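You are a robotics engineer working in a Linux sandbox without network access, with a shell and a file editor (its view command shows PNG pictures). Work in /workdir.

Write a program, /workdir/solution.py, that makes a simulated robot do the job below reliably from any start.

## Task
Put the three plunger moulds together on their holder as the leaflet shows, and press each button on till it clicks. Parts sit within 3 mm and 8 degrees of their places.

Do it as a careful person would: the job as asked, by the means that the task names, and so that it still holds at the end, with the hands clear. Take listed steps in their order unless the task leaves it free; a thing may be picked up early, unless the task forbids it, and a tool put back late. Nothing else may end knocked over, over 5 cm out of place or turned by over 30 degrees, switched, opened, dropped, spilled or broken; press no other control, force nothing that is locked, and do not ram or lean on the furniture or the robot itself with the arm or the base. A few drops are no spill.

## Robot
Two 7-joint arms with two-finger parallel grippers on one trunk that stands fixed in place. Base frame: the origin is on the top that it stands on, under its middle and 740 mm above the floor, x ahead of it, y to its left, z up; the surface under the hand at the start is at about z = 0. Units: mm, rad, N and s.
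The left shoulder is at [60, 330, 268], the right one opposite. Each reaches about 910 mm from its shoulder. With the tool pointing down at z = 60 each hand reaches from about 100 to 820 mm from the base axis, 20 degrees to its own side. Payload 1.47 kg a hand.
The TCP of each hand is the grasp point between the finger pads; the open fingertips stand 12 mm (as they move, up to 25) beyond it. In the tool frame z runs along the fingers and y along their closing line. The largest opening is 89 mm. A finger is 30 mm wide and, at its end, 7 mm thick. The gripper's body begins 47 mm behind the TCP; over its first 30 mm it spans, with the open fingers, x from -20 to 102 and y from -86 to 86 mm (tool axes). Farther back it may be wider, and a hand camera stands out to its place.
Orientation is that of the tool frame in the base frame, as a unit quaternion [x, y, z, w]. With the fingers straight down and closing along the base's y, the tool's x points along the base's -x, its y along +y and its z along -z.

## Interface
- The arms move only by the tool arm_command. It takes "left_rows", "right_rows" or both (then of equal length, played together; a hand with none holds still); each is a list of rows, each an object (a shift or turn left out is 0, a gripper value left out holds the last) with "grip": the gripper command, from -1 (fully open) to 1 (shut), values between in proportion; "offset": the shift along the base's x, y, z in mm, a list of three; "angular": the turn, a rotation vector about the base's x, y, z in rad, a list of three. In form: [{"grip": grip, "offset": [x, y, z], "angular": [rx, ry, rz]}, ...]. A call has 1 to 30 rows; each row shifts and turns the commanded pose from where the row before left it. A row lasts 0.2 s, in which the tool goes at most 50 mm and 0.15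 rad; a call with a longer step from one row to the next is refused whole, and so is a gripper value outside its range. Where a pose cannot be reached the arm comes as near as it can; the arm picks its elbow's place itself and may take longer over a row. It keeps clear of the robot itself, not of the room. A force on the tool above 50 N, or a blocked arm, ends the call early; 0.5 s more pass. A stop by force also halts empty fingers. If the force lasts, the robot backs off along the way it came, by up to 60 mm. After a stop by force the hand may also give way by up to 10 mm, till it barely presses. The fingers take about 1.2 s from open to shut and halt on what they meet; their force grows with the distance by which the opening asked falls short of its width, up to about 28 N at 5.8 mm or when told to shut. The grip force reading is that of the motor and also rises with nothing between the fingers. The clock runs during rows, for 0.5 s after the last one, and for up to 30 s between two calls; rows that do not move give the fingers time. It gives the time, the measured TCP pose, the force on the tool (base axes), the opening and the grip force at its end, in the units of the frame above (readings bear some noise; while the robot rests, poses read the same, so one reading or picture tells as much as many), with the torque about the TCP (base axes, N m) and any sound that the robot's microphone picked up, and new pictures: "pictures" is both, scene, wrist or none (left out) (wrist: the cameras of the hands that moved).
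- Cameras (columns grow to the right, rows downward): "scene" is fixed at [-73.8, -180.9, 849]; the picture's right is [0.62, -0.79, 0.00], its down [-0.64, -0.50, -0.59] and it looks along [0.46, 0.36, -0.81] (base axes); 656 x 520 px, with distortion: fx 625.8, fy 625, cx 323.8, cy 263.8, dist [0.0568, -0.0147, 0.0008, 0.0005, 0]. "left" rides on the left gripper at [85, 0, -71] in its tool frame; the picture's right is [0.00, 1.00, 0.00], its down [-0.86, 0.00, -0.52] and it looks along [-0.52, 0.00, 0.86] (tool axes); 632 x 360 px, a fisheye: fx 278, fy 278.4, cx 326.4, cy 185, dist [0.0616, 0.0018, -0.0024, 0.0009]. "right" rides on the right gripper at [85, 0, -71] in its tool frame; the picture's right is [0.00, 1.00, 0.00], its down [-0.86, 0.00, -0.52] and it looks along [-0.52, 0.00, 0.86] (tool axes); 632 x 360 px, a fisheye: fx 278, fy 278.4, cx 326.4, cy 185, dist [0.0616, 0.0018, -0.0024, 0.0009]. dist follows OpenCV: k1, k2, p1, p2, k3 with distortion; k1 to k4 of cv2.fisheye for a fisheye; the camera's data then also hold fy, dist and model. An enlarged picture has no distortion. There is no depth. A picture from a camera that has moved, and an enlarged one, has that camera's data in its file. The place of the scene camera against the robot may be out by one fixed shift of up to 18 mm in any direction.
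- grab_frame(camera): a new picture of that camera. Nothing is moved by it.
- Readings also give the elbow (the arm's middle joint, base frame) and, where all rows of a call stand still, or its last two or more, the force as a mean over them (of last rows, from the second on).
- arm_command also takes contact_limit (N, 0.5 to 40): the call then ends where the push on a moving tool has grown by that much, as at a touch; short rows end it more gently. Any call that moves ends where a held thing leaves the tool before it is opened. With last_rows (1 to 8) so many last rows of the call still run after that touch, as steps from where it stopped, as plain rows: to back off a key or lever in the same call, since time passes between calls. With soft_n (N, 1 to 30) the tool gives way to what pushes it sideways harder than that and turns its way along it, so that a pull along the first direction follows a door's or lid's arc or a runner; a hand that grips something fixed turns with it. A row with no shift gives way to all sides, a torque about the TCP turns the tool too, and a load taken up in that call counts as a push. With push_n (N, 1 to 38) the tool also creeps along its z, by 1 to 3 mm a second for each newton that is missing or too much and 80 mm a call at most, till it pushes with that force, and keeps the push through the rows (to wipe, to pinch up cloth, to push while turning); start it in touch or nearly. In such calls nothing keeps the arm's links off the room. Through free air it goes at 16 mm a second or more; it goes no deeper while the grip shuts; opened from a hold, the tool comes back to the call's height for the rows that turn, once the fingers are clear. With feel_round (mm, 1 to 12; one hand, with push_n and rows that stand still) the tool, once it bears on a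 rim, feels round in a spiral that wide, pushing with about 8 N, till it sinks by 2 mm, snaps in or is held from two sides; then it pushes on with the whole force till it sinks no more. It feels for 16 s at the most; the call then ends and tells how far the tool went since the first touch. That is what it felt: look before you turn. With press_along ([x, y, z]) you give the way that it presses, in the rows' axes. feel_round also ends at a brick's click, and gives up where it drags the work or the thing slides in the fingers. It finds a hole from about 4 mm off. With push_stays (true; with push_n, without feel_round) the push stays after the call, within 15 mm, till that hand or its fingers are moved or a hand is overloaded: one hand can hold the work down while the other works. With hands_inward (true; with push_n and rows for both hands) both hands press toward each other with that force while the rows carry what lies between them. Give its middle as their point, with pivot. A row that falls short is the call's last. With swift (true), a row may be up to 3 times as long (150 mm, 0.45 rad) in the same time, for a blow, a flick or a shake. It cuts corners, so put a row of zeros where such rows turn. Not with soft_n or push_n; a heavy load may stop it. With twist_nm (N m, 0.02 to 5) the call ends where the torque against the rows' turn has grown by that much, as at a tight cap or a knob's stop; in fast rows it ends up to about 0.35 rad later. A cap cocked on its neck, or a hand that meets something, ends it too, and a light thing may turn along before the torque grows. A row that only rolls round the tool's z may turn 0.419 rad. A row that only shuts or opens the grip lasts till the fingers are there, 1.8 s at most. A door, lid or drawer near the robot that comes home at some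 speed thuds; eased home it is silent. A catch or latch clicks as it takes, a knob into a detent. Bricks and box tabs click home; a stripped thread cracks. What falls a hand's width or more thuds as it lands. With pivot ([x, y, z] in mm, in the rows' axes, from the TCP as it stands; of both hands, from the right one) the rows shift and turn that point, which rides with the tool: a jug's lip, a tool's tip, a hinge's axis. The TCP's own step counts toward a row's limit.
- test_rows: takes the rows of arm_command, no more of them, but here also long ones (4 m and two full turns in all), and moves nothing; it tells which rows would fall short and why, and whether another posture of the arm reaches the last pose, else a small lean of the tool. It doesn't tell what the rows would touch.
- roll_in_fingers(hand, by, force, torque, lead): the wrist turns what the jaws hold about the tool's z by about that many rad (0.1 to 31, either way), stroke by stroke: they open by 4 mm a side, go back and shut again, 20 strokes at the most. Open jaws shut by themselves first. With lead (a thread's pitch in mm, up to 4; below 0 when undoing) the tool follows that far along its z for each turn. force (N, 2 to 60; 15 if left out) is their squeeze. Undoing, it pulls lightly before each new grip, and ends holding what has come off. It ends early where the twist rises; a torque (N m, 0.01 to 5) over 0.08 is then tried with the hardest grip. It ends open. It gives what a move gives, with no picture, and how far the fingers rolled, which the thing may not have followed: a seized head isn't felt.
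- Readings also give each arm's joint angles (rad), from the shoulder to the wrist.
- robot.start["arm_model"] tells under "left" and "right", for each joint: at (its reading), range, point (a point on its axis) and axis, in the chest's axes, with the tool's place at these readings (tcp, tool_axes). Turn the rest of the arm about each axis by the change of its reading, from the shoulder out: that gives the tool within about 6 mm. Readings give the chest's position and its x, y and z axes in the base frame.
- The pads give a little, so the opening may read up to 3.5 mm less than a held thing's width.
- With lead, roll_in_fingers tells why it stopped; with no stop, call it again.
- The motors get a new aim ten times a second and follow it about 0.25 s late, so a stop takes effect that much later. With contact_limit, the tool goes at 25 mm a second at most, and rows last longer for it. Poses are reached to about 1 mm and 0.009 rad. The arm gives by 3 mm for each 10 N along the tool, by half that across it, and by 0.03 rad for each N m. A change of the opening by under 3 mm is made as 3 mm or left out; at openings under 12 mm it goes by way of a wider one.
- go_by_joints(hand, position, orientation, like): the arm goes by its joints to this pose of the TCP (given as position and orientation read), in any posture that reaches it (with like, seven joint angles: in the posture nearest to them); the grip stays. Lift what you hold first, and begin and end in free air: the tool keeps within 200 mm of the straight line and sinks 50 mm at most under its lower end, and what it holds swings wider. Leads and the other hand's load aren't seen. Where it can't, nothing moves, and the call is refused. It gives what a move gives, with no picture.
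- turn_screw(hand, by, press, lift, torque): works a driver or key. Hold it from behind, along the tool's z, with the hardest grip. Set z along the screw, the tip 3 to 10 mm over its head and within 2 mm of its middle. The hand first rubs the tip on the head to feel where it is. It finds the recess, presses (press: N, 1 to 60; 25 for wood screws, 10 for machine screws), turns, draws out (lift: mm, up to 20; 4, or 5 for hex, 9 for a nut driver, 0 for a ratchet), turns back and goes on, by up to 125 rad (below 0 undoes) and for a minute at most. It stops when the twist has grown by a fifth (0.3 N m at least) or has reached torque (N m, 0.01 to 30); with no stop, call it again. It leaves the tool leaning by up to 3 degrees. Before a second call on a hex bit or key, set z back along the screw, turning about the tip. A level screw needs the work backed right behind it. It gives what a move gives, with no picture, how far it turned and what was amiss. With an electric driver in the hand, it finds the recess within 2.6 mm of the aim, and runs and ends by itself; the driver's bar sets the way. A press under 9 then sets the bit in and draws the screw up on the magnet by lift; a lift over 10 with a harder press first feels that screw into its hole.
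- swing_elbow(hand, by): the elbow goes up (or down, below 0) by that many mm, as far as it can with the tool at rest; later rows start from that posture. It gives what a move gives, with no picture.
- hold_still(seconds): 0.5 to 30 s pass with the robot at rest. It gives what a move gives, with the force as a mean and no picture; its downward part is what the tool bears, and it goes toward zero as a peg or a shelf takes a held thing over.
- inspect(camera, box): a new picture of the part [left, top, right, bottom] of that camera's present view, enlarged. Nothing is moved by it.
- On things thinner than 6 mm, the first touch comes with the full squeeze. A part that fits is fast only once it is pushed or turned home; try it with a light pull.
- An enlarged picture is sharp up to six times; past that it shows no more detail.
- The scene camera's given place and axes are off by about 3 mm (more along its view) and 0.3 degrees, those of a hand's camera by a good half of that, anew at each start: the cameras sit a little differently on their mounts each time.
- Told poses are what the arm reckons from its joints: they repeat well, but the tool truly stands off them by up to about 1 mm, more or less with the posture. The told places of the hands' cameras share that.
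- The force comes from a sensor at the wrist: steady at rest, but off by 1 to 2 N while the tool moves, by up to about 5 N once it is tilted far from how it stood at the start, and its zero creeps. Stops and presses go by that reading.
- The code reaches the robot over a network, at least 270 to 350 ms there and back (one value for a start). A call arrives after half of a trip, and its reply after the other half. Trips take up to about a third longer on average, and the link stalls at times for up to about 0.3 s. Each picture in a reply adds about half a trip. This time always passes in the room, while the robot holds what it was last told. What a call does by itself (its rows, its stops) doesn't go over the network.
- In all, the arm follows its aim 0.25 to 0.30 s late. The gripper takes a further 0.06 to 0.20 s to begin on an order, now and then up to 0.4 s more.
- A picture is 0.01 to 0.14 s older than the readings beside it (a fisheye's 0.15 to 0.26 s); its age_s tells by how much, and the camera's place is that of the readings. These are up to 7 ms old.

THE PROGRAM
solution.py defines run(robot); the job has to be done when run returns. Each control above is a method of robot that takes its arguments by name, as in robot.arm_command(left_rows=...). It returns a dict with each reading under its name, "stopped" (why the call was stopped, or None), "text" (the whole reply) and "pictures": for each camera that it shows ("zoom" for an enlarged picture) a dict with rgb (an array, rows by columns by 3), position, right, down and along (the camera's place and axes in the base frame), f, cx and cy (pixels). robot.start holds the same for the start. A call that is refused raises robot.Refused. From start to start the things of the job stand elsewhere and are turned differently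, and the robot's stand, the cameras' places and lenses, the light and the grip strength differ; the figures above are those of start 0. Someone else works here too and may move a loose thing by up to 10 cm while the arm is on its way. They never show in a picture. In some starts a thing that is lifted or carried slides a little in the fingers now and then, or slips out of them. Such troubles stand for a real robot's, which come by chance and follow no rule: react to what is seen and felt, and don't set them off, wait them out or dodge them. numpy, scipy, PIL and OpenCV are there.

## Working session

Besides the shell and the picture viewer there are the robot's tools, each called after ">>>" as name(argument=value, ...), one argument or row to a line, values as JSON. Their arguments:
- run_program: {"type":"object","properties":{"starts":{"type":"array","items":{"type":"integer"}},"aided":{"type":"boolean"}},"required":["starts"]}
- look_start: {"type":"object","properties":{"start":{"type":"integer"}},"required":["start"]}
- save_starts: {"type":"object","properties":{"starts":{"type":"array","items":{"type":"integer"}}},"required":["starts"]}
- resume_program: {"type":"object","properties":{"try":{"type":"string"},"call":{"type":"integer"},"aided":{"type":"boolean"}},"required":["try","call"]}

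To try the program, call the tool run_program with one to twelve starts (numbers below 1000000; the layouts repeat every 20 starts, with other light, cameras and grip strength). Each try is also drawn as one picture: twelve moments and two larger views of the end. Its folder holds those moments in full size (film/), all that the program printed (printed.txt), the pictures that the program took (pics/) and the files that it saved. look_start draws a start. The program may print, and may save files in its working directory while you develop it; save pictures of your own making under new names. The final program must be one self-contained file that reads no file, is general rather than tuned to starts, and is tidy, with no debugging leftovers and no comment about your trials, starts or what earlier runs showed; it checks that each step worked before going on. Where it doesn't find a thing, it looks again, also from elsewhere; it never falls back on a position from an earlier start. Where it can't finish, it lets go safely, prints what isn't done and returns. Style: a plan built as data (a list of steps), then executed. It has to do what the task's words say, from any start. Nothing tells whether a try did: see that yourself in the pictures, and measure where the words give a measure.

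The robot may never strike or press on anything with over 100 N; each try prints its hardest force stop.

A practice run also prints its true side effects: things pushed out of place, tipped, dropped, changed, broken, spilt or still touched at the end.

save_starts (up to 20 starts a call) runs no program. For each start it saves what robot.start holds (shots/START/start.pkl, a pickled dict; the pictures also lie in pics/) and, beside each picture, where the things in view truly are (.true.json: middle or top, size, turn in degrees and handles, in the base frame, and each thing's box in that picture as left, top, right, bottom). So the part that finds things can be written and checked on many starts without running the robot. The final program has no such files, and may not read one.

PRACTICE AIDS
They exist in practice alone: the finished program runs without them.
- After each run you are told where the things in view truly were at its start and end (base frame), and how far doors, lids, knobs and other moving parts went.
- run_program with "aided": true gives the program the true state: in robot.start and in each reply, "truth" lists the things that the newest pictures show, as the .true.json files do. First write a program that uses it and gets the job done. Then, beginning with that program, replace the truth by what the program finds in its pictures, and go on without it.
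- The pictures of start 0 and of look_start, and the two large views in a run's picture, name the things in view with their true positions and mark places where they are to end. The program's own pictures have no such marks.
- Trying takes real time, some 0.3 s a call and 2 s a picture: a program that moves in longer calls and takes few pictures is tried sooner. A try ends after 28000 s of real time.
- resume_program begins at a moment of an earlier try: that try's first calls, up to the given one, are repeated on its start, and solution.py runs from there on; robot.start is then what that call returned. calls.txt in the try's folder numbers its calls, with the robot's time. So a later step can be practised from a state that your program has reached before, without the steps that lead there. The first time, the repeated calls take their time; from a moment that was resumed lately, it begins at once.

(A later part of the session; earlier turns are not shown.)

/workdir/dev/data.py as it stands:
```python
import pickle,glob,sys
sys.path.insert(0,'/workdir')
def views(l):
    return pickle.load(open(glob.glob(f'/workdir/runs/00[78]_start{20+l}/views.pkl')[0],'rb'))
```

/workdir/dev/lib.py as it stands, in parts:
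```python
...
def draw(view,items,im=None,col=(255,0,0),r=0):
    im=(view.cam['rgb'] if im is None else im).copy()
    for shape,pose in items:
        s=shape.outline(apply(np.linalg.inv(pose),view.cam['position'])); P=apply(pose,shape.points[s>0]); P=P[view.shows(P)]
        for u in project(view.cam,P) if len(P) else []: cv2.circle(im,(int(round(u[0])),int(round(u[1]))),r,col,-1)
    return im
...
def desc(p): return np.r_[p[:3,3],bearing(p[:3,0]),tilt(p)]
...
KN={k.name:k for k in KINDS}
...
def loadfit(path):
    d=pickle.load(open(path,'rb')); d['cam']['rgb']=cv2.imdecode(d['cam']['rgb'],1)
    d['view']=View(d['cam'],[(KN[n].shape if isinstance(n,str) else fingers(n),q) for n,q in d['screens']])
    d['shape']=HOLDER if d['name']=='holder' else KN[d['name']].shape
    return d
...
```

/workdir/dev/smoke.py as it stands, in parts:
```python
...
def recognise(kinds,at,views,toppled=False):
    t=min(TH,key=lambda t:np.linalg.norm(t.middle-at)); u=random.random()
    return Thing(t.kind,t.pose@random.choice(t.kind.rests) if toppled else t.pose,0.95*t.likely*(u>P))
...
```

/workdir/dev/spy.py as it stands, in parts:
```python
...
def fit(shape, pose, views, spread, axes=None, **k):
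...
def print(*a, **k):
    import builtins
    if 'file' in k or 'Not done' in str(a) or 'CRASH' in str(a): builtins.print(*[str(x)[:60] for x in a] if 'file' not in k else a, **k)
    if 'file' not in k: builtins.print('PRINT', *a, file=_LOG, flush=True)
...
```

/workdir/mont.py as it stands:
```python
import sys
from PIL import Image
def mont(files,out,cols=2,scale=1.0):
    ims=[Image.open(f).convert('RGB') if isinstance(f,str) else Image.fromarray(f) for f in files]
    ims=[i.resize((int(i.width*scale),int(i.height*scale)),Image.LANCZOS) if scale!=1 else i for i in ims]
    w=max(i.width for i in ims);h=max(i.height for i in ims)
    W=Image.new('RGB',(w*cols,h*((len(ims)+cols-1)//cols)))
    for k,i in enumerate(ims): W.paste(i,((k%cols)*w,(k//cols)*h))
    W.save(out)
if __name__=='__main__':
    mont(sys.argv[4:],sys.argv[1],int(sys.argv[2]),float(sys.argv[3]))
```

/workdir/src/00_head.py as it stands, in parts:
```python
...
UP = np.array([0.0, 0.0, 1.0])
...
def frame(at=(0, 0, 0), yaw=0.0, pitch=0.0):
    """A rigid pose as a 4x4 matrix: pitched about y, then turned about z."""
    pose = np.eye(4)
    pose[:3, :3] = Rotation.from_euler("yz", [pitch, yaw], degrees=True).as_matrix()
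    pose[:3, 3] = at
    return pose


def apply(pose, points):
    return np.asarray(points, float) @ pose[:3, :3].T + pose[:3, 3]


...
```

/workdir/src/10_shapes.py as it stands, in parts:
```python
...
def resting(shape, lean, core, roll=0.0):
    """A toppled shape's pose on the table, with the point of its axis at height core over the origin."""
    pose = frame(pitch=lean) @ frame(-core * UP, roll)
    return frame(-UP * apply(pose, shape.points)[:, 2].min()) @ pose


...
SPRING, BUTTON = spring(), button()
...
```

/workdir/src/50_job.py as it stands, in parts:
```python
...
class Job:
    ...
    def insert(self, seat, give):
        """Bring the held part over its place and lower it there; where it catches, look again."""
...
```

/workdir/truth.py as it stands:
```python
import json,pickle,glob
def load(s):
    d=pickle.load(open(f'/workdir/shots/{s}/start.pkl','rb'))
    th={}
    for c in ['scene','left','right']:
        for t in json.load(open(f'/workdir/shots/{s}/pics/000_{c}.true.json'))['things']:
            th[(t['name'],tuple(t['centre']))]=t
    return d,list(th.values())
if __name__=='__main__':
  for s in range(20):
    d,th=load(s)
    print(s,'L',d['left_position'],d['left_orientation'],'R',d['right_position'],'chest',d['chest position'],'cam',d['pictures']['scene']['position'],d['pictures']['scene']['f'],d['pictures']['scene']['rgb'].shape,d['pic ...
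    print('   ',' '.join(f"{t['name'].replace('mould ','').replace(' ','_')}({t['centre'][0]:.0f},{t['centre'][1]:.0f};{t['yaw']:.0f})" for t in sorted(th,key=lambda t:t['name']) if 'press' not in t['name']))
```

```bash
cd /workdir; python - <<'E'
import glob,re
import numpy as np
# in-hand slides: sight_held 'moved' big, or width change during carry
for f in sorted(glob.glob('runs/01[358]*/log.txt')):
    w=None
    for l in open(f):
        if 'set_jaws<pick' in l: w=float(l.split(' w ')[1].split()[0])
        if 'sight_held' in l and 'moved' in l:
            m=np.array(re.search(r'moved \[([^\]]*)\]',l).group(1).split(),float); p=np.array(re.search(r'\[([^\]]*)\]',l).group(1).split(),float)
            if np.abs(m[:3]).max()>1.8 or p[4]>3: print(f[5:16],l.strip()[:170])
E
```

```text
013_start43 fit014 sight_held hexagon stamp [342.2 -35.9  18.6  30.2   0.8] moved [-0.3 -0.3 -2.8  0.1] s0.45 err [-0.7 -0.4  1.6] yaw 0.2 hexagon stamp
013_start43 fit034 sight_held spring [343.1 119.4  78.7 137.8   3.1] moved [ 0.8  2.2 -1.7 -2.3] s0.51 err [-0.1  1.9 -1.3] yaw -3.2 mould spring
013_start49 fit043 sight_held spring [ 291.5   14.3   81.3 -103.     4.3] moved [-0.3  0.8 -0.5  5.1] s0.55 err [-0.1  0.7 -0.8] yaw -7.0 mould spring
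013_start50 fit034 sight_held spring [ 342.6  115.7   80.2 -146.5    3.4] moved [-1.   0.9 -1.6  2.6] s0.56 err [-1.   1.3 -1.8] yaw -4.5 mould spring
013_start51 fit028 sight_held hexagon cup [342.4 -35.9  83.9  29.4   0.2] moved [ 0.2  0.2  2.5 -0.2] s0.70 err [-0.6 -0.9 -0.1] yaw -0.6 hexagon mould cup
013_start52 fit021 sight_held round cup [340.9 116.   82.8  -7.1   0.3] moved [-0.1 -0.7  2.2 -0. ] s0.98 err [-0.   0.  -1.2] yaw 8.9 round mould cup
013_start54 fit038 sight_held spring [ 344.5   88.    80.9 -114.8    4.1] moved [-0.2  0.2  0.4 -4. ] s0.82 err [ 0.2 -1.6 -0.2] yaw 3.2 mould spring
013_start55 fit033 sight_held spring [ 344.2  117.    79.2 -174.9    4.1] moved [ 0.4  1.2  0.1 -4. ] s0.62 err [-0.1 -0.7 -0.8] yaw -12.9 mould spring
013_start55 fit038 sight_held spring [344.   40.   78.8 154.1   5.2] moved [ 0.1  0.6 -0.6 -4.8] s0.64 err [-0.5 -0.8 -1.3] yaw -5.9 mould spring
013_start55 fit043 sight_held spring [ 343.3  -34.6   79.3 -135.7    6.3] moved [-0.1  2.7 -0.2 -4.9] s0.68 err [-0.9  0.3 -0.8] yaw 7.3 mould spring
013_start56 fit038 sight_held spring [341.6  42.   79.6 -46.2   4.7] moved [-0.2  1.6 -0.9 12.8] s0.56 err [ 0.1  0.4 -0.5] yaw -14.2 mould spring
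013_start56 fit043 sight_held spring [ 343.5  -34.2   81.6 -172.8    4.9] moved [0.3 0.7 1.3 6.1] s0.63 err [-0.5 -0.1  1.5] yaw 9.2 mould spring
015_start57 fit043 sight_held spring [343.5 -38.4  80.3 -37.5   3.1] moved [-0.2 -0.   0.3 10. ] s0.56 err [ 0.1 -0.5  0.2] yaw 0.5 mould spring
015_start59 fit033 sight_held spring [ 342.6  168.3   80.5 -146.1    5. ] moved [-0.   1.4 -1.  -2. ] s0.62 err [-0.6  0.5 -0.6] yaw 11.9 mould spring
015_start60 fit043 sight_held spring [343.6  65.   80.6 135.9   3.6] moved [  0.7   1.5  -0.6 -11.2] s0.55 err [ 0.3  1.5 -0.4] yaw -11.1 mould spring
015_start62 fit034 sight_held spring [340.4 114.6  81.5 -13.4   4.3] moved [-1.   0.2  0.4 13.9] s0.60 err [-0.1  0.2  0.4] yaw 11.6 mould spring
015_start62 fit044 sight_held spring [342.5 -36.   81.  150.4   4.7] moved [-0.4  0.6  0.1  5.9] s0.58 err [-0.7 -0.1 -0. ] yaw 11.4 mould spring
015_start63 fit033 sight_held spring [345.  116.8  82.  179.7   3.6] moved [ 0.4  1.4 -0.2  5.8] s0.57 err [ 0.7  0.2 -0. ] yaw 5.7 mould spring
015_start63 fit043 sight_held spring [344.5 -34.7  81.9  37.5   5. ] moved [ 0.2  2.1 -0.1 -8.2] s0.57 err [ 1.3  0.4 -0.2] yaw 10.5 mould spring
015_start67 fit045 sight_held spring [ 344.4  -35.4   80.9 -153.8    3.1] moved [-0.1  1.6 -0.7 14.4] s0.59 err [ 0.7  0.2 -0.1] yaw 10.2 mould spring
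015_start68 fit043 sight_held spring [339.8 264.4  79.  -23.5   3.7] moved [-1.9 -0.  -2.2  7.9] s0.62 err [-0.7 -0.2 -2.1] yaw 8.5 mould spring
018_start69 fit033 sight_held spring [ 291.3  167.    80.  -109.5    4.5] moved [-1.6  1.5 -0.6 -3.9] s0.62 err [-0.2 -0.6 -1.1] yaw -10.5 mould spring
018_start74 fit039 sight_held spring [ 342.4   88.1   77.7 -173.9    1.7] moved [-1.3 -0.9 -3.4  3.1] s0.86 err [-0.5 -0.6 -3.3] yaw -2.9 mould spring
018_start78 fit045 sight_held spring [ 344.3   15.6   80.6 -166.1    3.5] moved [ 1.   1.5 -0.7 -1.1] s0.54 err [ 1.   2.1 -1.4] yaw 4.9 mould spring
018_start79 fit043 sight_held spring [ 344.    15.9   80.  -166.3    3.9] moved [ 0.7  1.2  0.7 -7.9] s0.67 err [-0.4  0.3 -0. ] yaw -7.3 mould spring
018_start81 fit040 sight_held spring [ 342.7  216.3   80.3 -123.2    3.6] moved [-0.2  1.   0.1 -2.1] s0.57 err [-1.1 -1.3  0.3] yaw -5.2 mould spring
018_start81 fit101 sight_held button [343.5 139.3  82.3  11.5   0. ] moved [ 0.5 -0.3  3.2 -0. ] s1.11 err [ 1.5  0.3 -0.8] yaw 0.5 mould button
018_start82 fit034 sight_held spring [ 344.5  119.    81.7 -146.7    3.3] moved [ 0.7  0.8  0.3 -2.5] s0.78 err [ 0.3 -0.5  0.6] yaw -0.7 mould spring
018_start84 fit043 sight_held spring [292.9  38.5  79.9 158.1   3.8] moved [-0.7 -1.3 -0.8  8. ] s0.81 err [ 0.5 -1.2 -0.2] yaw 8.1 mould spring
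018_start85 fit046 sight_held spring [342.7 -36.   81.  157.5   3.1] moved [ 0.4  1.6  0.3 -5.9] s0.55 err [-0.3 -0.6 -0. ] yaw 5.5 mould spring
018_start85 fit051 sight_held button [347.2 116.4  68.8   8.    0.1] moved [  4.6   1.2 -10.   -0. ] s0.21 err [  7.2   0.4 -65.2] yaw 5.0 mould button
018_start85 fit051 sight_held button [342.1 116.1  55.    8.    9.2] moved [ -0.5   1.  -23.7   0. ] s0.05 err [  3.3   0.3 -79.1] yaw 5.0 mould button
018_start85 fit051 sight_held button [373.9 118.6  80.    8.   15. ] moved [31.3  3.4  1.3  0. ] s0.53 err [ 35.9   2.9 -54.3] yaw 5.0 mould button
018_start87 fit044 sight_held spring [ 343.   116.5   79.7 -131.8    4.8] moved [-0.4  0.1 -0.7 -2.2] s0.59 err [-0.5 -0.2 -0.4] yaw -10.8 mould spring
018_start87 fit049 sight_held spring [343.2  40.9  84.1 -76.3   0.6] moved [-0.6  0.5  3.1  1.7] s0.70 err [-0.7 -0.  -0.9] yaw 0.7 mould spring
018_start88 fit052 sight_held spring [340.5 263.2  77.8 -30.9   1.9] moved [-3.4 -2.4 -2.7  0.9] s0.53 err [-1.2 -0.7 -2.2] yaw -12.9 mould spring
```

```bash
cd /workdir; awk '/^#21[5-9] /,/^#460 /' runs/018_start81/log.txt | grep -v 'look_around\|check_place\|stand_over\|test ok\|release<let_go' | cut -c1-215 | head -90
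```

```text
#215 t382 insert<mount<run l [343.7 138.9 112.2] F [-0.4  0.   0. ] w 14.0 28.0 E [-10 260 549]   
#216 t385 insert<mount<run l [343.1 138.6  76. ] F [-0.2  0.4  1. ] w 14.0 28.1 E [ 28 266 556]   
#217 t386 set_jaws<release<mount l [343.  138.6  76. ] F [-0.2  0.3 -0.2] w 26.0 0.0 E [ 28 266 556]   
#218 t388 rise<release<mount l [343.2 139.3 125. ] F [ 0.1  0.3 -0.2] w 26.0 0.1 E [-23 257 544]   
== spring [280. -38.  10.]
   grasp left price 1.0 w 13.2 (yaw -210 pitch 0) (yaw -208 pitch -0)  cpu 26
#221 t392 follow<fetch<mount l [279.6 -38.2 124.3] F [-0.2  0.2 -0.3] w 29.3 0.0 E [ 33 245 551]   
   fit048 examine  spring [288.6 -37.8  -0.1 -79.5   0. ] s0.11 err [ 8.6 -2.8  2.8] mould spring
   fit049 examine {'toppled': True} spring [ 288.   -27.9    5.9 -110.8   90. ] s0.46 err [ 4.4 -2.2 -1.1] mould spring
== spring [284.4 -37.2   5.9]
   grasp left price 2.2 w 13.0 (yaw -291 pitch -15) (yaw -273 pitch 70) ASIDE cpu 28
#225 t399 follow<fetch<mount l [282.9 -40.5 127.1] F [ 0.  -0.3  0.6] w 29.3 0.2 E [ 40 216 541]   
#226 t401 follow<pick<fetch l [283.  -40.   51.5] F [-0.1 -0.1  0.5] w 29.3 0.1 E [ 27 165 513]   
#227 t403 follow<pick<fetch l [283.5 -40.   29.9] F [-0.2 -0.5  0.9] w 29.3 0.0 E [ 29 152 506]   
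   fit050 pick spring [ 281.8  -26.     5.5 -105.4   90. ] moved [-6.1  1.9 -0.4  5.4] s0.62 err [-0.8 -0.6 -1.5] yaw -1.4 mould spring
PRINT To put a spring on the hexagon mould: the spring has moved.
SURVEY [343.3 139.7  -1.7  90.    0. ] button(420,392;0)0.81 button(240,124;0)0.64 button(403,111;0)0.67 spring(278,-40;0)0.54
== spring [278. -40.  10.]
   grasp left price 1.0 w 13.2 (yaw -210 pitch 0) (yaw -208 pitch -0)  cpu 33
#258 t456 follow<fetch<mount l [277.4 -39.1 124.1] F [-0.3  0.1  0. ] w 28.8 0.1 E [ 87 279 559]   
   fit054 examine  spring [276.8 -50.2   0.1  17.8   0. ] s0.07 err [ -3.2 -15.2   3. ] mould spring
   fit055 examine {'toppled': True} spring [280.2 -46.9   6.   69.3  90. ] s0.44 err [ 3.8 -2.5 -1. ] mould spring
== spring [283.8 -37.5   6. ]
#261 test left hand would fall short: row 3, 4, 5, 6 (row 3: the arm would meet the other arm; short by 2.0 mm and 0.506 rad; another posture of the arm reaches the last pose)
#262 test left hand would fall short: row 3, 4, 5, 6, 7 (row 3: the arm would meet the other arm; short by 2.0 mm and 0.506 rad; another posture of the arm reaches the last pose)
#263 test left hand would fall short: row 3, 4, 5, 6 (row 3: the arm would meet the other arm; short by 2.0 mm and 0.506 rad; another posture of the arm reaches the last pose)
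   grasp left price 4.5 w 13.0 (yaw -291 pitch -15) (yaw -273 pitch 70) ASIDE cpu 35
#265 t464 follow<fetch<mount l [282.5 -37.  127.6] F [-0.2 -0.3  0.7] w 28.8 0.1 E [ 81 239 551]   
#266 t466 follow<pick<fetch l [283.1 -37.   52. ] F [-0.1 -0.5  0.9] w 28.8 0.1 E [ 82 194 532]   
#267 t468 follow<pick<fetch l [283.1 -36.7  30.5] F [ 0.2 -0.1  0.5] w 28.8 0.0 E [ 81 179 524]   
   fit056 pick spring [276.1 -45.8   5.6  74.4  90. ] moved [-4.2  1.1 -0.5  5.1] s0.62 err [-1.3 -1.2 -1.4] yaw -1.6 mould spring
PRINT To put a spring on the hexagon mould: the spring has moved.
SURVEY [343.3 139.7  -1.7  90.    0. ] button(419,392;0)0.81 button(240,124;0)0.64 button(403,112;0)0.66 spring(280,-38;0)0.60
== spring [280. -38.  10.]
   grasp left price 1.0 w 13.0 (yaw -270 pitch 0) (yaw -268 pitch -0)  cpu 40
#297 t518 follow<fetch<mount l [278.5 -37.8 124.1] F [-0.1  0.2 -0.1] w 28.8 0.0 E [ 86 278 560]   
   fit060 examine  spring [279.7 -35.3   0.3  52.2   0. ] s0.23 err [-0.3 -0.3  3.2] mould spring
   fit061 examine {'toppled': True} spring [276.3 -46.    6.   75.8  90. ] s0.37 err [-1.2 -1.3 -1. ] mould spring
PRINT To put a spring on the hexagon mould: there is no spring where one was seen.
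SURVEY [343.3 139.7  -1.7  90.    0. ] button(419,391;0)0.80 button(403,111;0)0.78 button(242,124;0)0.67 spring(280,-34;0)0.54
== spring [280. -34.  10.]
   grasp left price 1.1 w 13.2 (yaw -210 pitch 0) (yaw -208 pitch -0)  cpu 45
#327 t569 follow<fetch<mount l [280.4 -33.9 124. ] F [-0.2  0.1 -0.1] w 29.3 0.0 E [ 86 281 561]   
   fit065 examine  spring [288.8 -36.9  -0.9 -44.7   0. ] s0.09 err [ 8.8 -1.9  2. ] mould spring
   fit066 examine {'toppled': True} spring [ 287.5  -28.1    5.7 -110.3   90. ] s0.47 err [ 4.  -2.5 -1.3] mould spring
== spring [284.  -37.5   5.7]
#330 test left hand would fall short: row 3, 4, 5, 6 (row 3: the arm would meet the other arm; short by 4.0 mm and 0.489 rad; another posture of the arm reaches the last pose)
#331 test left hand would fall short: row 3, 4, 5, 6 (row 3: the arm would meet the other arm; short by 4.0 mm and 0.489 rad; another posture of the arm reaches the last pose)
#332 test left hand would fall short: row 3, 4, 5, 6, 7 (row 3: the arm would meet the other arm; short by 4.0 mm and 0.489 rad; another posture of the arm reaches the last pose)
   grasp left price 4.6 w 13.0 (yaw -110 pitch 45) (yaw -95 pitch -25) ASIDE cpu 48
#334 t579 follow<fetch<mount l [281.5 -44.9 127.4] F [ 0.5 -0.6  2.1] w 29.3 0.1 E [ 55 136 494]   
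#335 t580 follow<pick<fetch l [282.1 -44.9  52. ] F [ 0.5 -0.9  2.2] w 29.3 0.0 E [ 45 103 461]   
#336 t582 follow<pick<fetch l [281.9 -45.1  29.7] F [ 0.5 -0.7  2. ] w 29.3 0.0 E [ 48  94 451]   
   fit067 pick spring [ 283.3  -25.9    5.3 -104.8   90. ] moved [-4.2  2.2 -0.4  5.5] s0.61 err [ 0.7 -0.6 -1.7] yaw -0.8 mould spring
PRINT To put a spring on the hexagon mould: the spring has moved.
SURVEY [343.3 139.7  -1.7  90.    0. ] button(420,392;0)0.80 button(403,111;0)0.69 button(240,123;0)0.64
== spring [278. -40.  10.]
   grasp left price 1.0 w 13.2 (yaw -210 pitch 0) (yaw -208 pitch -0)  cpu 53
#367 t632 follow<fetch<mount l [276.7 -40.3 124.9] F [-0.4  0.2 -0.2] w 28.8 0.1 E [ 86 278 560]   
   fit071 examine  spring [ 276.5  -49.9   -0.5 -142.8    0. ] s0.06 err [ -3.5 -14.9   2.5] mould spring
   fit072 examine {'toppled': True} spring [ 287.9  -28.2    6.  -111.3   90. ] s0.44 err [ 4.3 -2.5 -1. ] mould spring
== spring [284.3 -37.5   6. ]
#370 test left hand would fall short: row 3, 4, 5, 6, 7 (row 3: the arm would meet the other arm; short by 3.0 mm and 0.524 rad; another posture of the arm reaches the last pose)
#371 test left hand would fall short: row 3, 4, 5, 6 (row 3: the arm would meet the other arm; short by 3.0 mm and 0.524 rad; another posture of the arm reaches the last pose)
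#372 test left hand would fall short: row 3, 4, 5, 6, 7 (row 3: the arm would meet the other arm; short by 3.0 mm and 0.524 rad; another posture of the arm reaches the last pose)
   grasp left price 6.2 w 13.0 (yaw -291 pitch -15) (yaw -273 pitch 70) ASIDE cpu 56
#374 t641 follow<fetch<mount l [282.9 -40.1 128.2] F [-0.2 -0.3  0.4] w 28.8 0.2 E [ 80 239 551]   
#375 t643 follow<pick<fetch l [283.1 -39.8  52.8] F [ 0.3 -0.3  0.8] w 28.8 0.0 E [ 80 192 531]   
#376 t645 follow<pick<fetch l [282.8 -39.4  30.2] F [-0.3 -0.3  0.7] w 28.8 0.0 E [ 80 178 523]   
   fit073 pick spring [ 281.6  -26.1    5.6 -105.7   90. ] moved [-6.4  2.1 -0.4  5.6] s0.63 err [-1.1 -0.8 -1.4] yaw -1.7 mould spring
PRINT To put a spring on the hexagon mould: the spring has moved.
SURVEY [343.3 139.7  -1.7  90.    0. ] round cup(343,-263;0)0.31 button(419,392;0)0.80 button(403,111;0)0.61 button(240,123;0)0.61 spring(280,-36;0)0.63
== spring [280. -36.  10.]
   grasp left price 1.0 w 13.2 (yaw -240 pitch 0) (yaw -238 pitch -0)  cpu 60
#407 t697 follow<fetch<mount l [281.3 -35.7 125.1] F [-0.3  0.1 -0.4] w 29.5 0.1 E [ 87 281 560]   
   fit077 examine  spring [ 281.4  -35.5    0.  -163.2    0. ] s0.12 err [ 1.4 -0.5  3. ] mould spring
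   fit078 examine {'toppled': True} spring [ 277.1  -45.4    6.1 -132.9   90. ] s0.32 err [-0.5 -0.7 -0.9] mould spring
PRINT To put a spring on the hexagon mould: there is no spring where one was seen.
SURVEY [343.3 139.7  -1.7  90.    0. ] button(419,392;0)0.82 button(403,112;0)0.76 button(242,123;0)0.66 spring(280,-38;0)0.47
== spring [280. -38.  10.]
   grasp left price 1.1 w 13.2 (yaw -210 pitch 0) (yaw -208 pitch -0)  cpu 66
#437 t750 follow<fetch<mount l [280.7 -37.1 125.1] F [-0.4  0.3 -0.1] w 28.8 0.0 E [ 87 281 560]   
   fit082 examine  spring [288.6 -37.9  -0.3 -78.9   0. ] s0.10 err [ 8.6 -2.9  2.7] mould spring
   fit083 examine {'toppled': True} spring [280.8 -46.9   5.9  69.5  90. ] s0.45 err [ 4.3 -2.5 -1.1] mould spring
== spring [284.3 -37.5   5.9]
#440 test left hand would fall short: row 3, 4, 5, 6 (row 3: the arm would meet the other arm; short by 3.0 mm and 0.471 rad; another posture of the arm reaches the last pose)
#441 test left hand would fall short: row 3, 4, 5, 6 (row 3: the arm would meet the other arm; short by 3.0 mm and 0.471 rad; another posture of the arm reaches the last pose)
#442 test left hand would fall short: row 3, 4, 5, 6, 7 (row 3: the arm would meet the other arm; short by 3.0 mm and 0.471 rad; another posture of the arm reaches the last pose)
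   grasp left price 6.9 w 13.0 (yaw -110 pitch 45) (yaw -91 pitch -25) ASIDE cpu 68
#444 t759 follow<fetch<mount l [283.3 -43.4 128.8] F [ 0.3 -0.3  1.9] w 28.8 0.1 E [ 48 134 492]   
```

```bash
cd /workdir/dev; cat > s17.py <<'E'
from lib import *
ims=[]
for n in (49,55,61,78):
    d=loadfit(f'/workdir/runs/018_start81/fit{n:03d}.pkl'); v=d['view']; at=apply(d['guess'],UP*10)
    t=recognise([SPRING],at,[v],toppled=True)
    best=max((fit(SPRING.shape,frame([280,-35,-1],y)@resting(SPRING.shape,90,10,r),[v],[1.5,1.5,1,0,0,3]) for y in (75,255) for r in range(0,360,45)),key=lambda x:x[1])
    print(n,t.middle,t.score,apply(best[0],UP*10),desc(best[0]),best[1])
    im=(255*(d['cam']['rgb']/255.)**.75).astype(np.uint8)
    ims+=[im,draw(v,[(SPRING.shape,t.pose)],im),draw(v,[(SPRING.shape,best[0])],im)]
mont([i[120:-120,120:-120] for i in ims],'/workdir/pics/a.png',6,.7)
E
python s17.py
```

```text
49 [284.41 -37.19   5.92] 0.4574148043961343 [281.7  -36.43   5.06] [ 284.69  -26.88    5.06 -107.41   90.  ] 0.4254025190150243
55 [283.7  -37.49   6.09] 0.4363199829563083 [281.38 -36.51   5.23] [278.32 -46.03   5.23 162.17  90.  ] 0.40639304931929404
61 [278.76 -36.25   6.04] 0.3653929033351992 [278.8  -35.52   5.05] [281.31 -25.83   5.05 165.5   90.  ] 0.3769230743779615
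78 [279.29 -36.87   6.04] 0.3139654473880815 [279.15 -35.89   5.12] [281.56 -26.18   5.12 166.08  90.  ] 0.3332231709157004
```

View /workdir/pics/a.png

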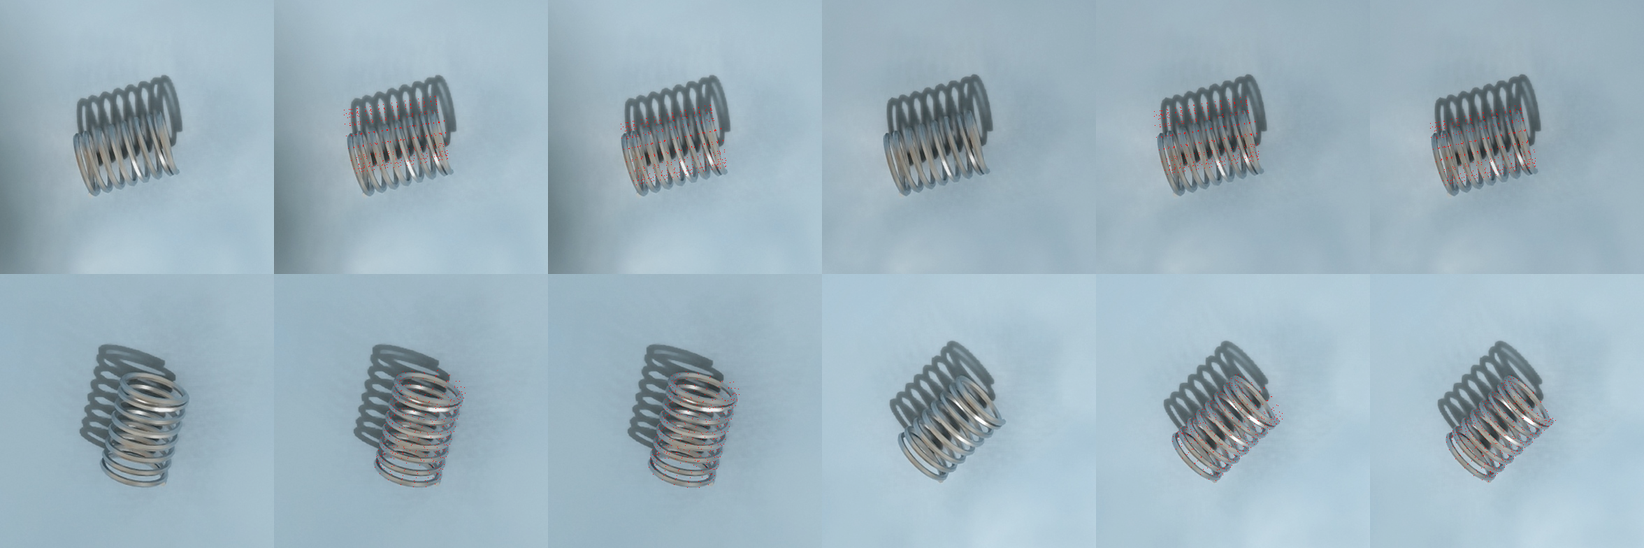

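```bash
cd /workdir; grep -B9 'does not sit right' runs/018_start8[02]/log.txt | cut -c26-230; grep -h 'test left\|test right' runs/018_start{74,78,88,80,84,87}/log.txt | sed 's/^#[0-9]* //; s/row [0-9, ]*(row/(row/; s/short by.*rad//' | sort | uniq -c | sort -rn | head -20; grep -A45 '== square mould\|== square cup' runs/018_start74/log.txt | cut -c1-200 | awk 'NR<4||NR>20' | head -40
```

```text
   fit040 sight_goal square cup [344.5 139.9  14.3  89.9   0. ] moved [ 0.8 -0.9 -0.8 -0.4] s0.69 err [ 0.5 -0.1 -0.7] yaw -0.1 square mould cup
#177 t281 insert<mount<run r [346.5 140.7 113.2] F [-0.1 -0.4 -0.1] w 14.4 23.3 E [  74 -149  504]   
#178 t284 insert<mount<run r [346.5 140.2  77.1] F [-0.3 -0.5  0. ] w 14.4 23.2 E [  77 -136  493]   
#179 t285 set_jaws<release<mount r [346.4 140.1  76.9] F [-0.2 -0.5  0.3] w 26.3 0.0 E [  76 -135  493]   
#180 t286 rise<release<mount r [346.  140.2 124.8] F [ 0.2 -0.2 -0.1] w 26.3 0.1 E [  72 -153  507]   
   fit041 check_place spring [345.3 138.8  44.3  87.4   1.5] moved [ 3.5 -1.4 -0.9 -2.6] s0.55 err [ 1.5  0.  -0.7] yaw -9.6 mould spring
   fit041 check_place spring [345.1 138.6  44.4 177.5   2.1] moved [  3.3  -1.7  -0.7 357.5] s0.55 err [ 1.3 -0.2 -0.6] yaw -9.5 mould spring
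   fit041 check_place spring [344.8 138.2  44.2 -91.4   2.7] moved [ 2.9 -2.1 -1.  -1.4] s0.54 err [ 1.1 -0.5 -0.8] yaw -8.4 mould spring
   fit041 check_place spring [344.6 137.9  44.3  -2.4   3.1] moved [ 2.7 -2.3 -0.9 -2.4] s0.54 err [ 0.9 -0.6 -0.7] yaw -9.4 mould spring
PRINT To put a spring on the square mould: the spring does not sit right.

#225 t334 insert<mount<run l [342.5  38.5 108.1] F [-0.3 -0.3  0.1] w 23.9 27.2 E [241 427 483]   
#226 t336 insert<mount<run l [342.3  38.2  95.2] F [-0.6 -0.4  0.1] w 23.9 28.2 E [247 425 480]   
#227 t337 press<mount<run l [342.5  38.   94.5] F [-0.3 -0.3  1.3] w 23.9 27.9 E [246 424 479]   
#228 t338 press<mount<run l [342.6  37.6  94.3] F [-0.8  0.3  4.6] w 23.9 28.4 E [246 424 479]   
#229 t339 press<mount<run l [342.5  38.1  93.2] F [-0.9 -0.2  5. ] w 23.9 28.3 E [246 423 479]  {'heard': 'snap'} 
#230 t340 press<mount<run l [342.8  37.9  93.2] F [-1.7  0.2  3.3] w 23.9 27.5 E [247 424 479]   
#231 t342 set_jaws<release<mount l [342.6  37.7  92.2] F [-0.6 -0.1  0.3] w 35.6 0.1 E [248 423 479]   
#232 t343 rise<release<mount l [343.5  38.3 123.1] F [-0.4 -0.4  0. ] w 35.6 0.0 E [237 432 484]   
   fit056 check_place button [343.1  38.1  65.2  89.9   0.6] moved [-0.2 -3.6  0.4  0. ] s1.20 err [-0.9 -0.8 -0.9] yaw 5.9 mould button
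PRINT To put a button on the square mould: the button does not sit right.
     56 test right hand would fall short: (row 3: the arm is stretched; ; another posture of the arm reaches the last pose)
     46 test right hand would fall short: (row 5: the arm would meet the other arm; ; another posture of the arm reaches the last pose)
     28 test right hand would fall short: (row 4: the arm would meet the other arm; ; another posture of the arm reaches the last pose)
     10 test right hand would fall short: (row 6: the arm would meet the other arm; ; another posture of the arm reaches the last pose)
      5 test left hand would fall short: (row 3: the arm would meet the other arm; ; another posture of the arm reaches the last pose)
      4 test right hand would fall short: (row 4: the arm would meet the other arm;  about the base axes)
      2 test left hand would fall short: (row 5: the arm would meet the other arm; ; another posture of the arm reaches the last pose)
      1 test left hand would fall short: (row 7: the arm would meet the robot's body; ; another posture of the arm reaches the last pose)
      1 test left hand would fall short: (row 4: the arm would meet the robot's body; ; another posture of the arm reaches the last pose)
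      1 test left hand would fall short: (row 4: the arm would meet the other arm; ; another posture of the arm reaches the last pose)
      1 test left hand would fall short: (row 4: the arm is stretched; ; another posture of the arm reaches the last pose)
      1 test left hand would fall short: (row 2: the arm would meet the other arm; ; another posture of the arm reaches the last pose)
== square cup [ 271.1 -118.9   14. ]
#100 test ok
   grasp left price 0.2 w 37.4 (yaw -284 pitch 0) (yaw -270 pitch -0)  cpu 11
#116 t196 set_jaws<release<mount l [342.8  89.3  46.1] F [ 0.3 -0.2  0.1] w 49.2 0.0 E [ 99 274 558]   
#117 t198 rise<release<mount l [343.2  89.5 123. ] F [ 0.7 -0.2  0.2] w 49.2 0.1 E [ 94 362 562]   
   fit025 check_place square cup [342.   89.1  14.5  90.    0.1] moved [-0.2 -0.7  0.8  0. ] s0.82 err [-1.  -0.9 -0.5] yaw 0.0 square mould cup
== hexagon cup [250.  153.6  14.5]
#119 test ok
   grasp left price 2.2 w 37.4 (yaw -301 pitch 0) (yaw -300 pitch -0)  cpu 12
#120 t201 follow<fetch<mount l [249.2 153.5 121.2] F [ 0.4 -0.4  0. ] w 53.1 0.1 E [ 53 496 515]   
   fit026 examine  hexagon cup [249.4 152.5  -0.7  28.6   0. ] s0.84 err [-0.6 -0.5 -0.7] hexagon mould cup
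== hexagon cup [249.4 152.5  14.3]
#122 test ok
   grasp left price 2.1 w 37.4 (yaw -301 pitch 0) (yaw -300 pitch -0)  cpu 13
#123 t204 follow<fetch<mount l [248.7 151.4 120.9] F [ 0.5 -0.2 -0.2] w 53.1 0.1 E [ 55 494 516]   
#124 t206 follow<pick<fetch l [248.2 152.5  62.3] F [ 0.4 -0.3  0.2] w 53.1 0.1 E [ 75 439 544]   
#125 t208 follow<pick<fetch l [249.2 151.7  30.2] F [ 0.4 -0.3  0.3] w 53.1 0.0 E [ 93 391 557]   
   fit027 pick hexagon cup [249.5 152.8  -0.5  28.6   0. ] moved [ 0.2  0.3  0.2 -0. ] s0.71 err [-0.5 -0.2 -0.5] yaw -0.4 hexagon mould cup
#127 t211 set_jaws<pick<fetch l [249.2 151.7  30.4] F [ 0.4 -0.3  0.2] w 37.3 27.2 E [ 93 391 557]   
#128 t214 follow<carry<insert l [341.1  13.  119.3] F [ 0.4 -0.1 -0.1] w 37.3 27.3 E [ 94 284 559]   
#129 t216 carry<insert<mount l [341.2  13.2 111.6] F [ 0.4 -0.1  0.1] w 37.3 26.8 E [ 92 278 558]   
   fit028 sight_held hexagon cup [341.4  14.4  81.1  29.7   0.1] moved [-0.3  0.1  0.4 -0.4] s0.69 err [-0.6 -0.6 -0.9] yaw -0.3 hexagon mould cup
   fit029 sight_goal hexagon stamp [341.9  13.6   9.8  90.1   0. ] moved [-0.8  0.1  1.1 -0. ] s0.56 err [-1.1 -0.4 -0.2] yaw 0.1 hexagon stamp
#132 t218 insert<mount<run l [341.3  11.3 110.9] F [ 0.5 -0.2  0.1] w 37.3 27.1 E [ 91 275 559]   
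#133 t222 insert<mount<run l [340.8  12.1  45.5] F [0.4 0.6 3.6] w 37.3 27.1 E [ 88 214 540]   
#134 t224 set_jaws<release<mount l [340.7  11.9  44.2] F [ 0.5 -0.5  0.4] w 49.5 0.0 E [ 88 213 540]   
#135 t225 rise<release<mount l [340.3  12.3 121.1] F [ 0.1 -0.2 -0.1] w 49.5 0.1 E [ 94 287 560]   
   fit030 check_place hexagon cup [340.8  13.1  14.7  90.2   0.2] moved [-1.4 -0.7  1.   0.2] s0.88 err [-1.1 -0.9 -0.3] yaw 0.2 hexagon mould cup
== spring [430. 210.  10.]
#137 test ok
   grasp left price 1.1 w 13.2 (yaw -255 pitch 0) (yaw -255 pitch -0)  cpu 14
#138 t230 follow<fetch<mount l [428.5 209.8 122.6] F [ 0.2 -0.3  0.2] w 29.7 0.1 E [ 99 381 559]   
#139 t231 follow<fetch<mount l [430.3 209.5 124.9] F [ 0.2 -0.5  0. ] w 29.7 0.0 E [ 99 381 559]   
   fit031 examine  spring [ 430.6  210.5    0.1 -153.3    0. ] s0.52 err [-0.4 -1.5  0.1] mould spring
```

```bash
cd /workdir; cat > dev/s18.py <<'E'
import glob,pickle,sys,numpy as np,collections
sys.path.insert(0,'/workdir')
from truth import load
E=collections.defaultdict(list)
for d in sorted(sum([glob.glob(f'/workdir/runs/{a}_*') for a in sys.argv[1:]],[])):
    s=int(d.split('start')[1]); H=[t for t in load(s%20)[1] if 'holder' in t['name']]
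    fs=sorted(glob.glob(d+'/fit*.pkl'))
    seen={}
    for f in fs[-16:]:
        for t in pickle.load(open(f,'rb'))['truth']:
            k=t['name'].split()[-1]
            if k in('stamp','cup','spring','button') and t['centre'][2] in({'stamp':(42,),'cup':(30,),'spring':(55,),'button':(74,)}[k]):
                c=np.array(t['centre']); hx=293 if abs(c[0]-293)<20 else 343
                seats=[np.array([hx,40+dy+o]) for dy in (0,50,100,300) for o in(-76,0,76)]
                hy=[40+dy for dy in(0,50,100,300)]
                g=min(seats,key=lambda q:np.linalg.norm(q-c[:2])); seen[k,tuple(g)]=(c[:2]-g,t['tilt'],t['yaw'],t['name'])
    for (k,g),(e,tl,y,n) in seen.items(): E[k].append((np.linalg.norm(e),tl,abs((y+15)%30-15) if 'squ' in n or 'hex' in n else 0,*e))
for k,v in E.items():
    v=np.array(v); print(k,len(v),sorted(collections.Counter(v[:,0].round(1).tolist()).items()),'tilt',v[:,1].max(),'yaw',v[:,2].max(),'mean',v[:,3:].mean(0).round(2))
E
python dev/s18.py 013 015 018
```

```text
stamp 107 [(0.0, 29), (1.0, 67), (1.4, 11)] tilt 0.0 yaw 2.0 mean [0.2  0.15]
cup 99 [(0.0, 32), (1.0, 50), (1.4, 17)] tilt 0.0 yaw 1.0 mean [0.15 0.07]
spring 98 [(0.0, 17), (1.0, 47), (1.4, 25), (2.0, 6), (2.2, 3)] tilt 180.0 yaw 0.0 mean [0.19 0.19]
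button 95 [(0.0, 24), (1.0, 62), (1.4, 9)] tilt 0.0 yaw 0.0 mean [0.21 0.19]
```

```bash
cd /workdir/dev; cat > s19.py <<'E'
from lib import *
import collections
rows=collections.defaultdict(list)
for f in sorted(glob.glob('/workdir/runs/018_*/fit*.pkl')):
    d=pickle.load(open(f,'rb'))
    if not d['who'].startswith('sight_held'): continue
    k=KN[d['name']]; mid=apply(d['pose'],UP*k.shape.height/2); g=apply(d['guess'],UP*k.shape.height/2)
    T=[t for t in d['truth'] if d['name'].split()[-1] in t['name']]
    t=min(T,key=lambda t:np.linalg.norm(t['centre']-mid)); A=d['axes'][:3,:3]
    if np.linalg.norm(t['centre']-mid)>8: continue
    rows[d['name'].split()[-1]].append([*(A.T@(mid-t['centre'])),*(A.T@(g-t['centre'])),np.degrees(np.arcsin((A.T@d['pose'][:3,2])[0])),min(t['tilt'],180-t['tilt'])])
for k,v in rows.items():
    v=np.array(v); print(k,len(v),'\n mean',v.mean(0),'\n std ',v.std(0),'\n max ',np.abs(v).max(0))
print(np.array(rows['spring']))
E
python s19.py
```

```text
stamp 36 
 mean [-0.74  0.13  0.01 -0.2   0.07 -0.6  -0.58  0.03] 
 std  [0.88 0.65 0.7  0.77 0.49 0.66 0.29 0.16] 
 max  [2.5  1.56 2.37 1.62 1.13 3.04 1.18 1.  ]
cup 37 
 mean [-0.28  0.13 -0.5  -0.21  0.11 -0.62 -0.01  0.03] 
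 std  [0.79 0.42 0.64 0.81 0.42 0.68 0.2  0.16] 
 max  [2.76 1.16 2.5  2.7  1.18 2.54 0.44 1.  ]
spring 36 
 mean [-0.16  0.17 -0.56 -0.56  0.23 -0.26 -1.51  0.  ] 
 std  [0.83 0.51 0.89 0.78 0.51 0.91 1.49 0.  ] 
 max  [2.25 1.51 3.3  2.5  1.67 4.04 4.8  0.  ]
button 35 
 mean [-1.02  0.09 -0.83 -0.89  0.06 -1.04  0.21  0.  ] 
 std  [0.73 0.68 0.78 0.75 0.51 0.89 0.28 0.  ] 
 max  [2.17 1.95 2.92 2.36 1.17 4.01 0.71 0.  ]
[[-0.34  0.57 -1.1  -1.73  0.29 -0.42 -4.5   0.  ]
 [-0.6   0.05 -0.01 -0.68 -0.14 -0.39 -2.03  0.  ]
 [ 0.3   0.31  0.31  0.29 -0.19  0.62 -1.16  0.  ]
 [-0.03  0.78 -0.3  -0.28  0.47  0.25  0.28  0.  ]
 [-0.73  0.17 -3.3   0.34 -0.62  0.06  1.65  0.  ]
 [-0.28  0.34  0.05 -0.23 -0.05  0.   -0.23  0.  ]
 [ 0.16 -0.3  -1.55 -0.28  0.45 -0.97 -0.07  0.  ]
 [ 0.2  -0.58 -0.74 -0.48  0.07 -0.54 -0.06  0.  ]
 [-0.02 -0.4  -1.03  0.22  0.39 -1.39 -0.16  0.  ]
 [ 1.35 -0.12 -0.65  0.51 -0.21 -0.37  0.06  0.  ]
 [-0.08  0.39 -0.58  0.34  1.18  0.26 -0.31  0.  ]
 [ 2.25  0.33 -1.42  1.01  0.3  -0.74 -3.54  0.  ]
 [ 0.42  0.41 -1.12  0.16  0.62 -0.71 -1.75  0.  ]
 [ 0.74  0.02 -2.25 -0.42  0.13 -2.12 -1.38  0.  ]
 [ 0.06  0.5  -0.04 -0.58  0.39 -0.75 -3.88  0.  ]
 [-0.85 -0.11  0.14 -1.01  0.45  0.23 -0.37  0.  ]
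 [-0.11  0.67 -0.87 -0.67  0.81 -0.6  -0.49  0.  ]
 [-0.37 -0.14  1.22 -0.52 -0.67  0.98 -1.14  0.  ]
 [-0.73  1.51  0.26 -1.14  1.67  0.16 -3.62  0.  ]
 [-0.73  0.52 -0.   -0.88  0.05  0.02 -0.93  0.  ]
 [-0.38  0.89 -0.99 -0.79  1.22 -0.68 -1.7   0.  ]
 [-0.39 -0.46  0.62 -0.84 -0.12  0.31 -3.31  0.  ]
 [-1.06 -0.79 -1.32 -1.48  0.14 -0.73 -1.33  0.  ]
 [-1.13 -0.69 -0.75 -1.19 -0.44 -0.69 -2.4   0.  ]
 [ 0.62  0.11 -1.11 -0.9  -0.01 -0.01 -2.01  0.  ]
 [ 0.07  1.33 -0.16 -0.31  0.47  0.64 -3.84  0.  ]
 [-0.71  0.33 -0.21 -0.62  1.02  0.27 -0.19  0.  ]
 [-1.34  0.43  0.7  -1.47  0.18  0.63 -0.75  0.  ]
 [-1.54  0.12 -0.47 -2.01 -0.25 -0.14 -0.34  0.  ]
 [-0.61  0.25 -0.02 -1.74  0.4  -0.3  -3.12  0.  ]
 [ 0.18  0.48 -0.37  0.64  0.21  0.32 -4.8   0.  ]
 [ 0.72 -0.05 -0.89  0.31  0.55 -4.04 -0.59  0.  ]
 [ 0.51 -0.67  0.69  0.3  -0.18  1.11 -1.95  0.  ]
 [-0.8  -0.07 -0.21 -0.76 -0.43 -0.11 -0.68  0.  ]
 [-1.8   0.07 -0.6  -0.8   0.33 -0.08 -1.78  0.  ]
 [ 1.37 -0.02 -2.24 -2.5  -0.24  0.46 -1.86  0.  ]]
```

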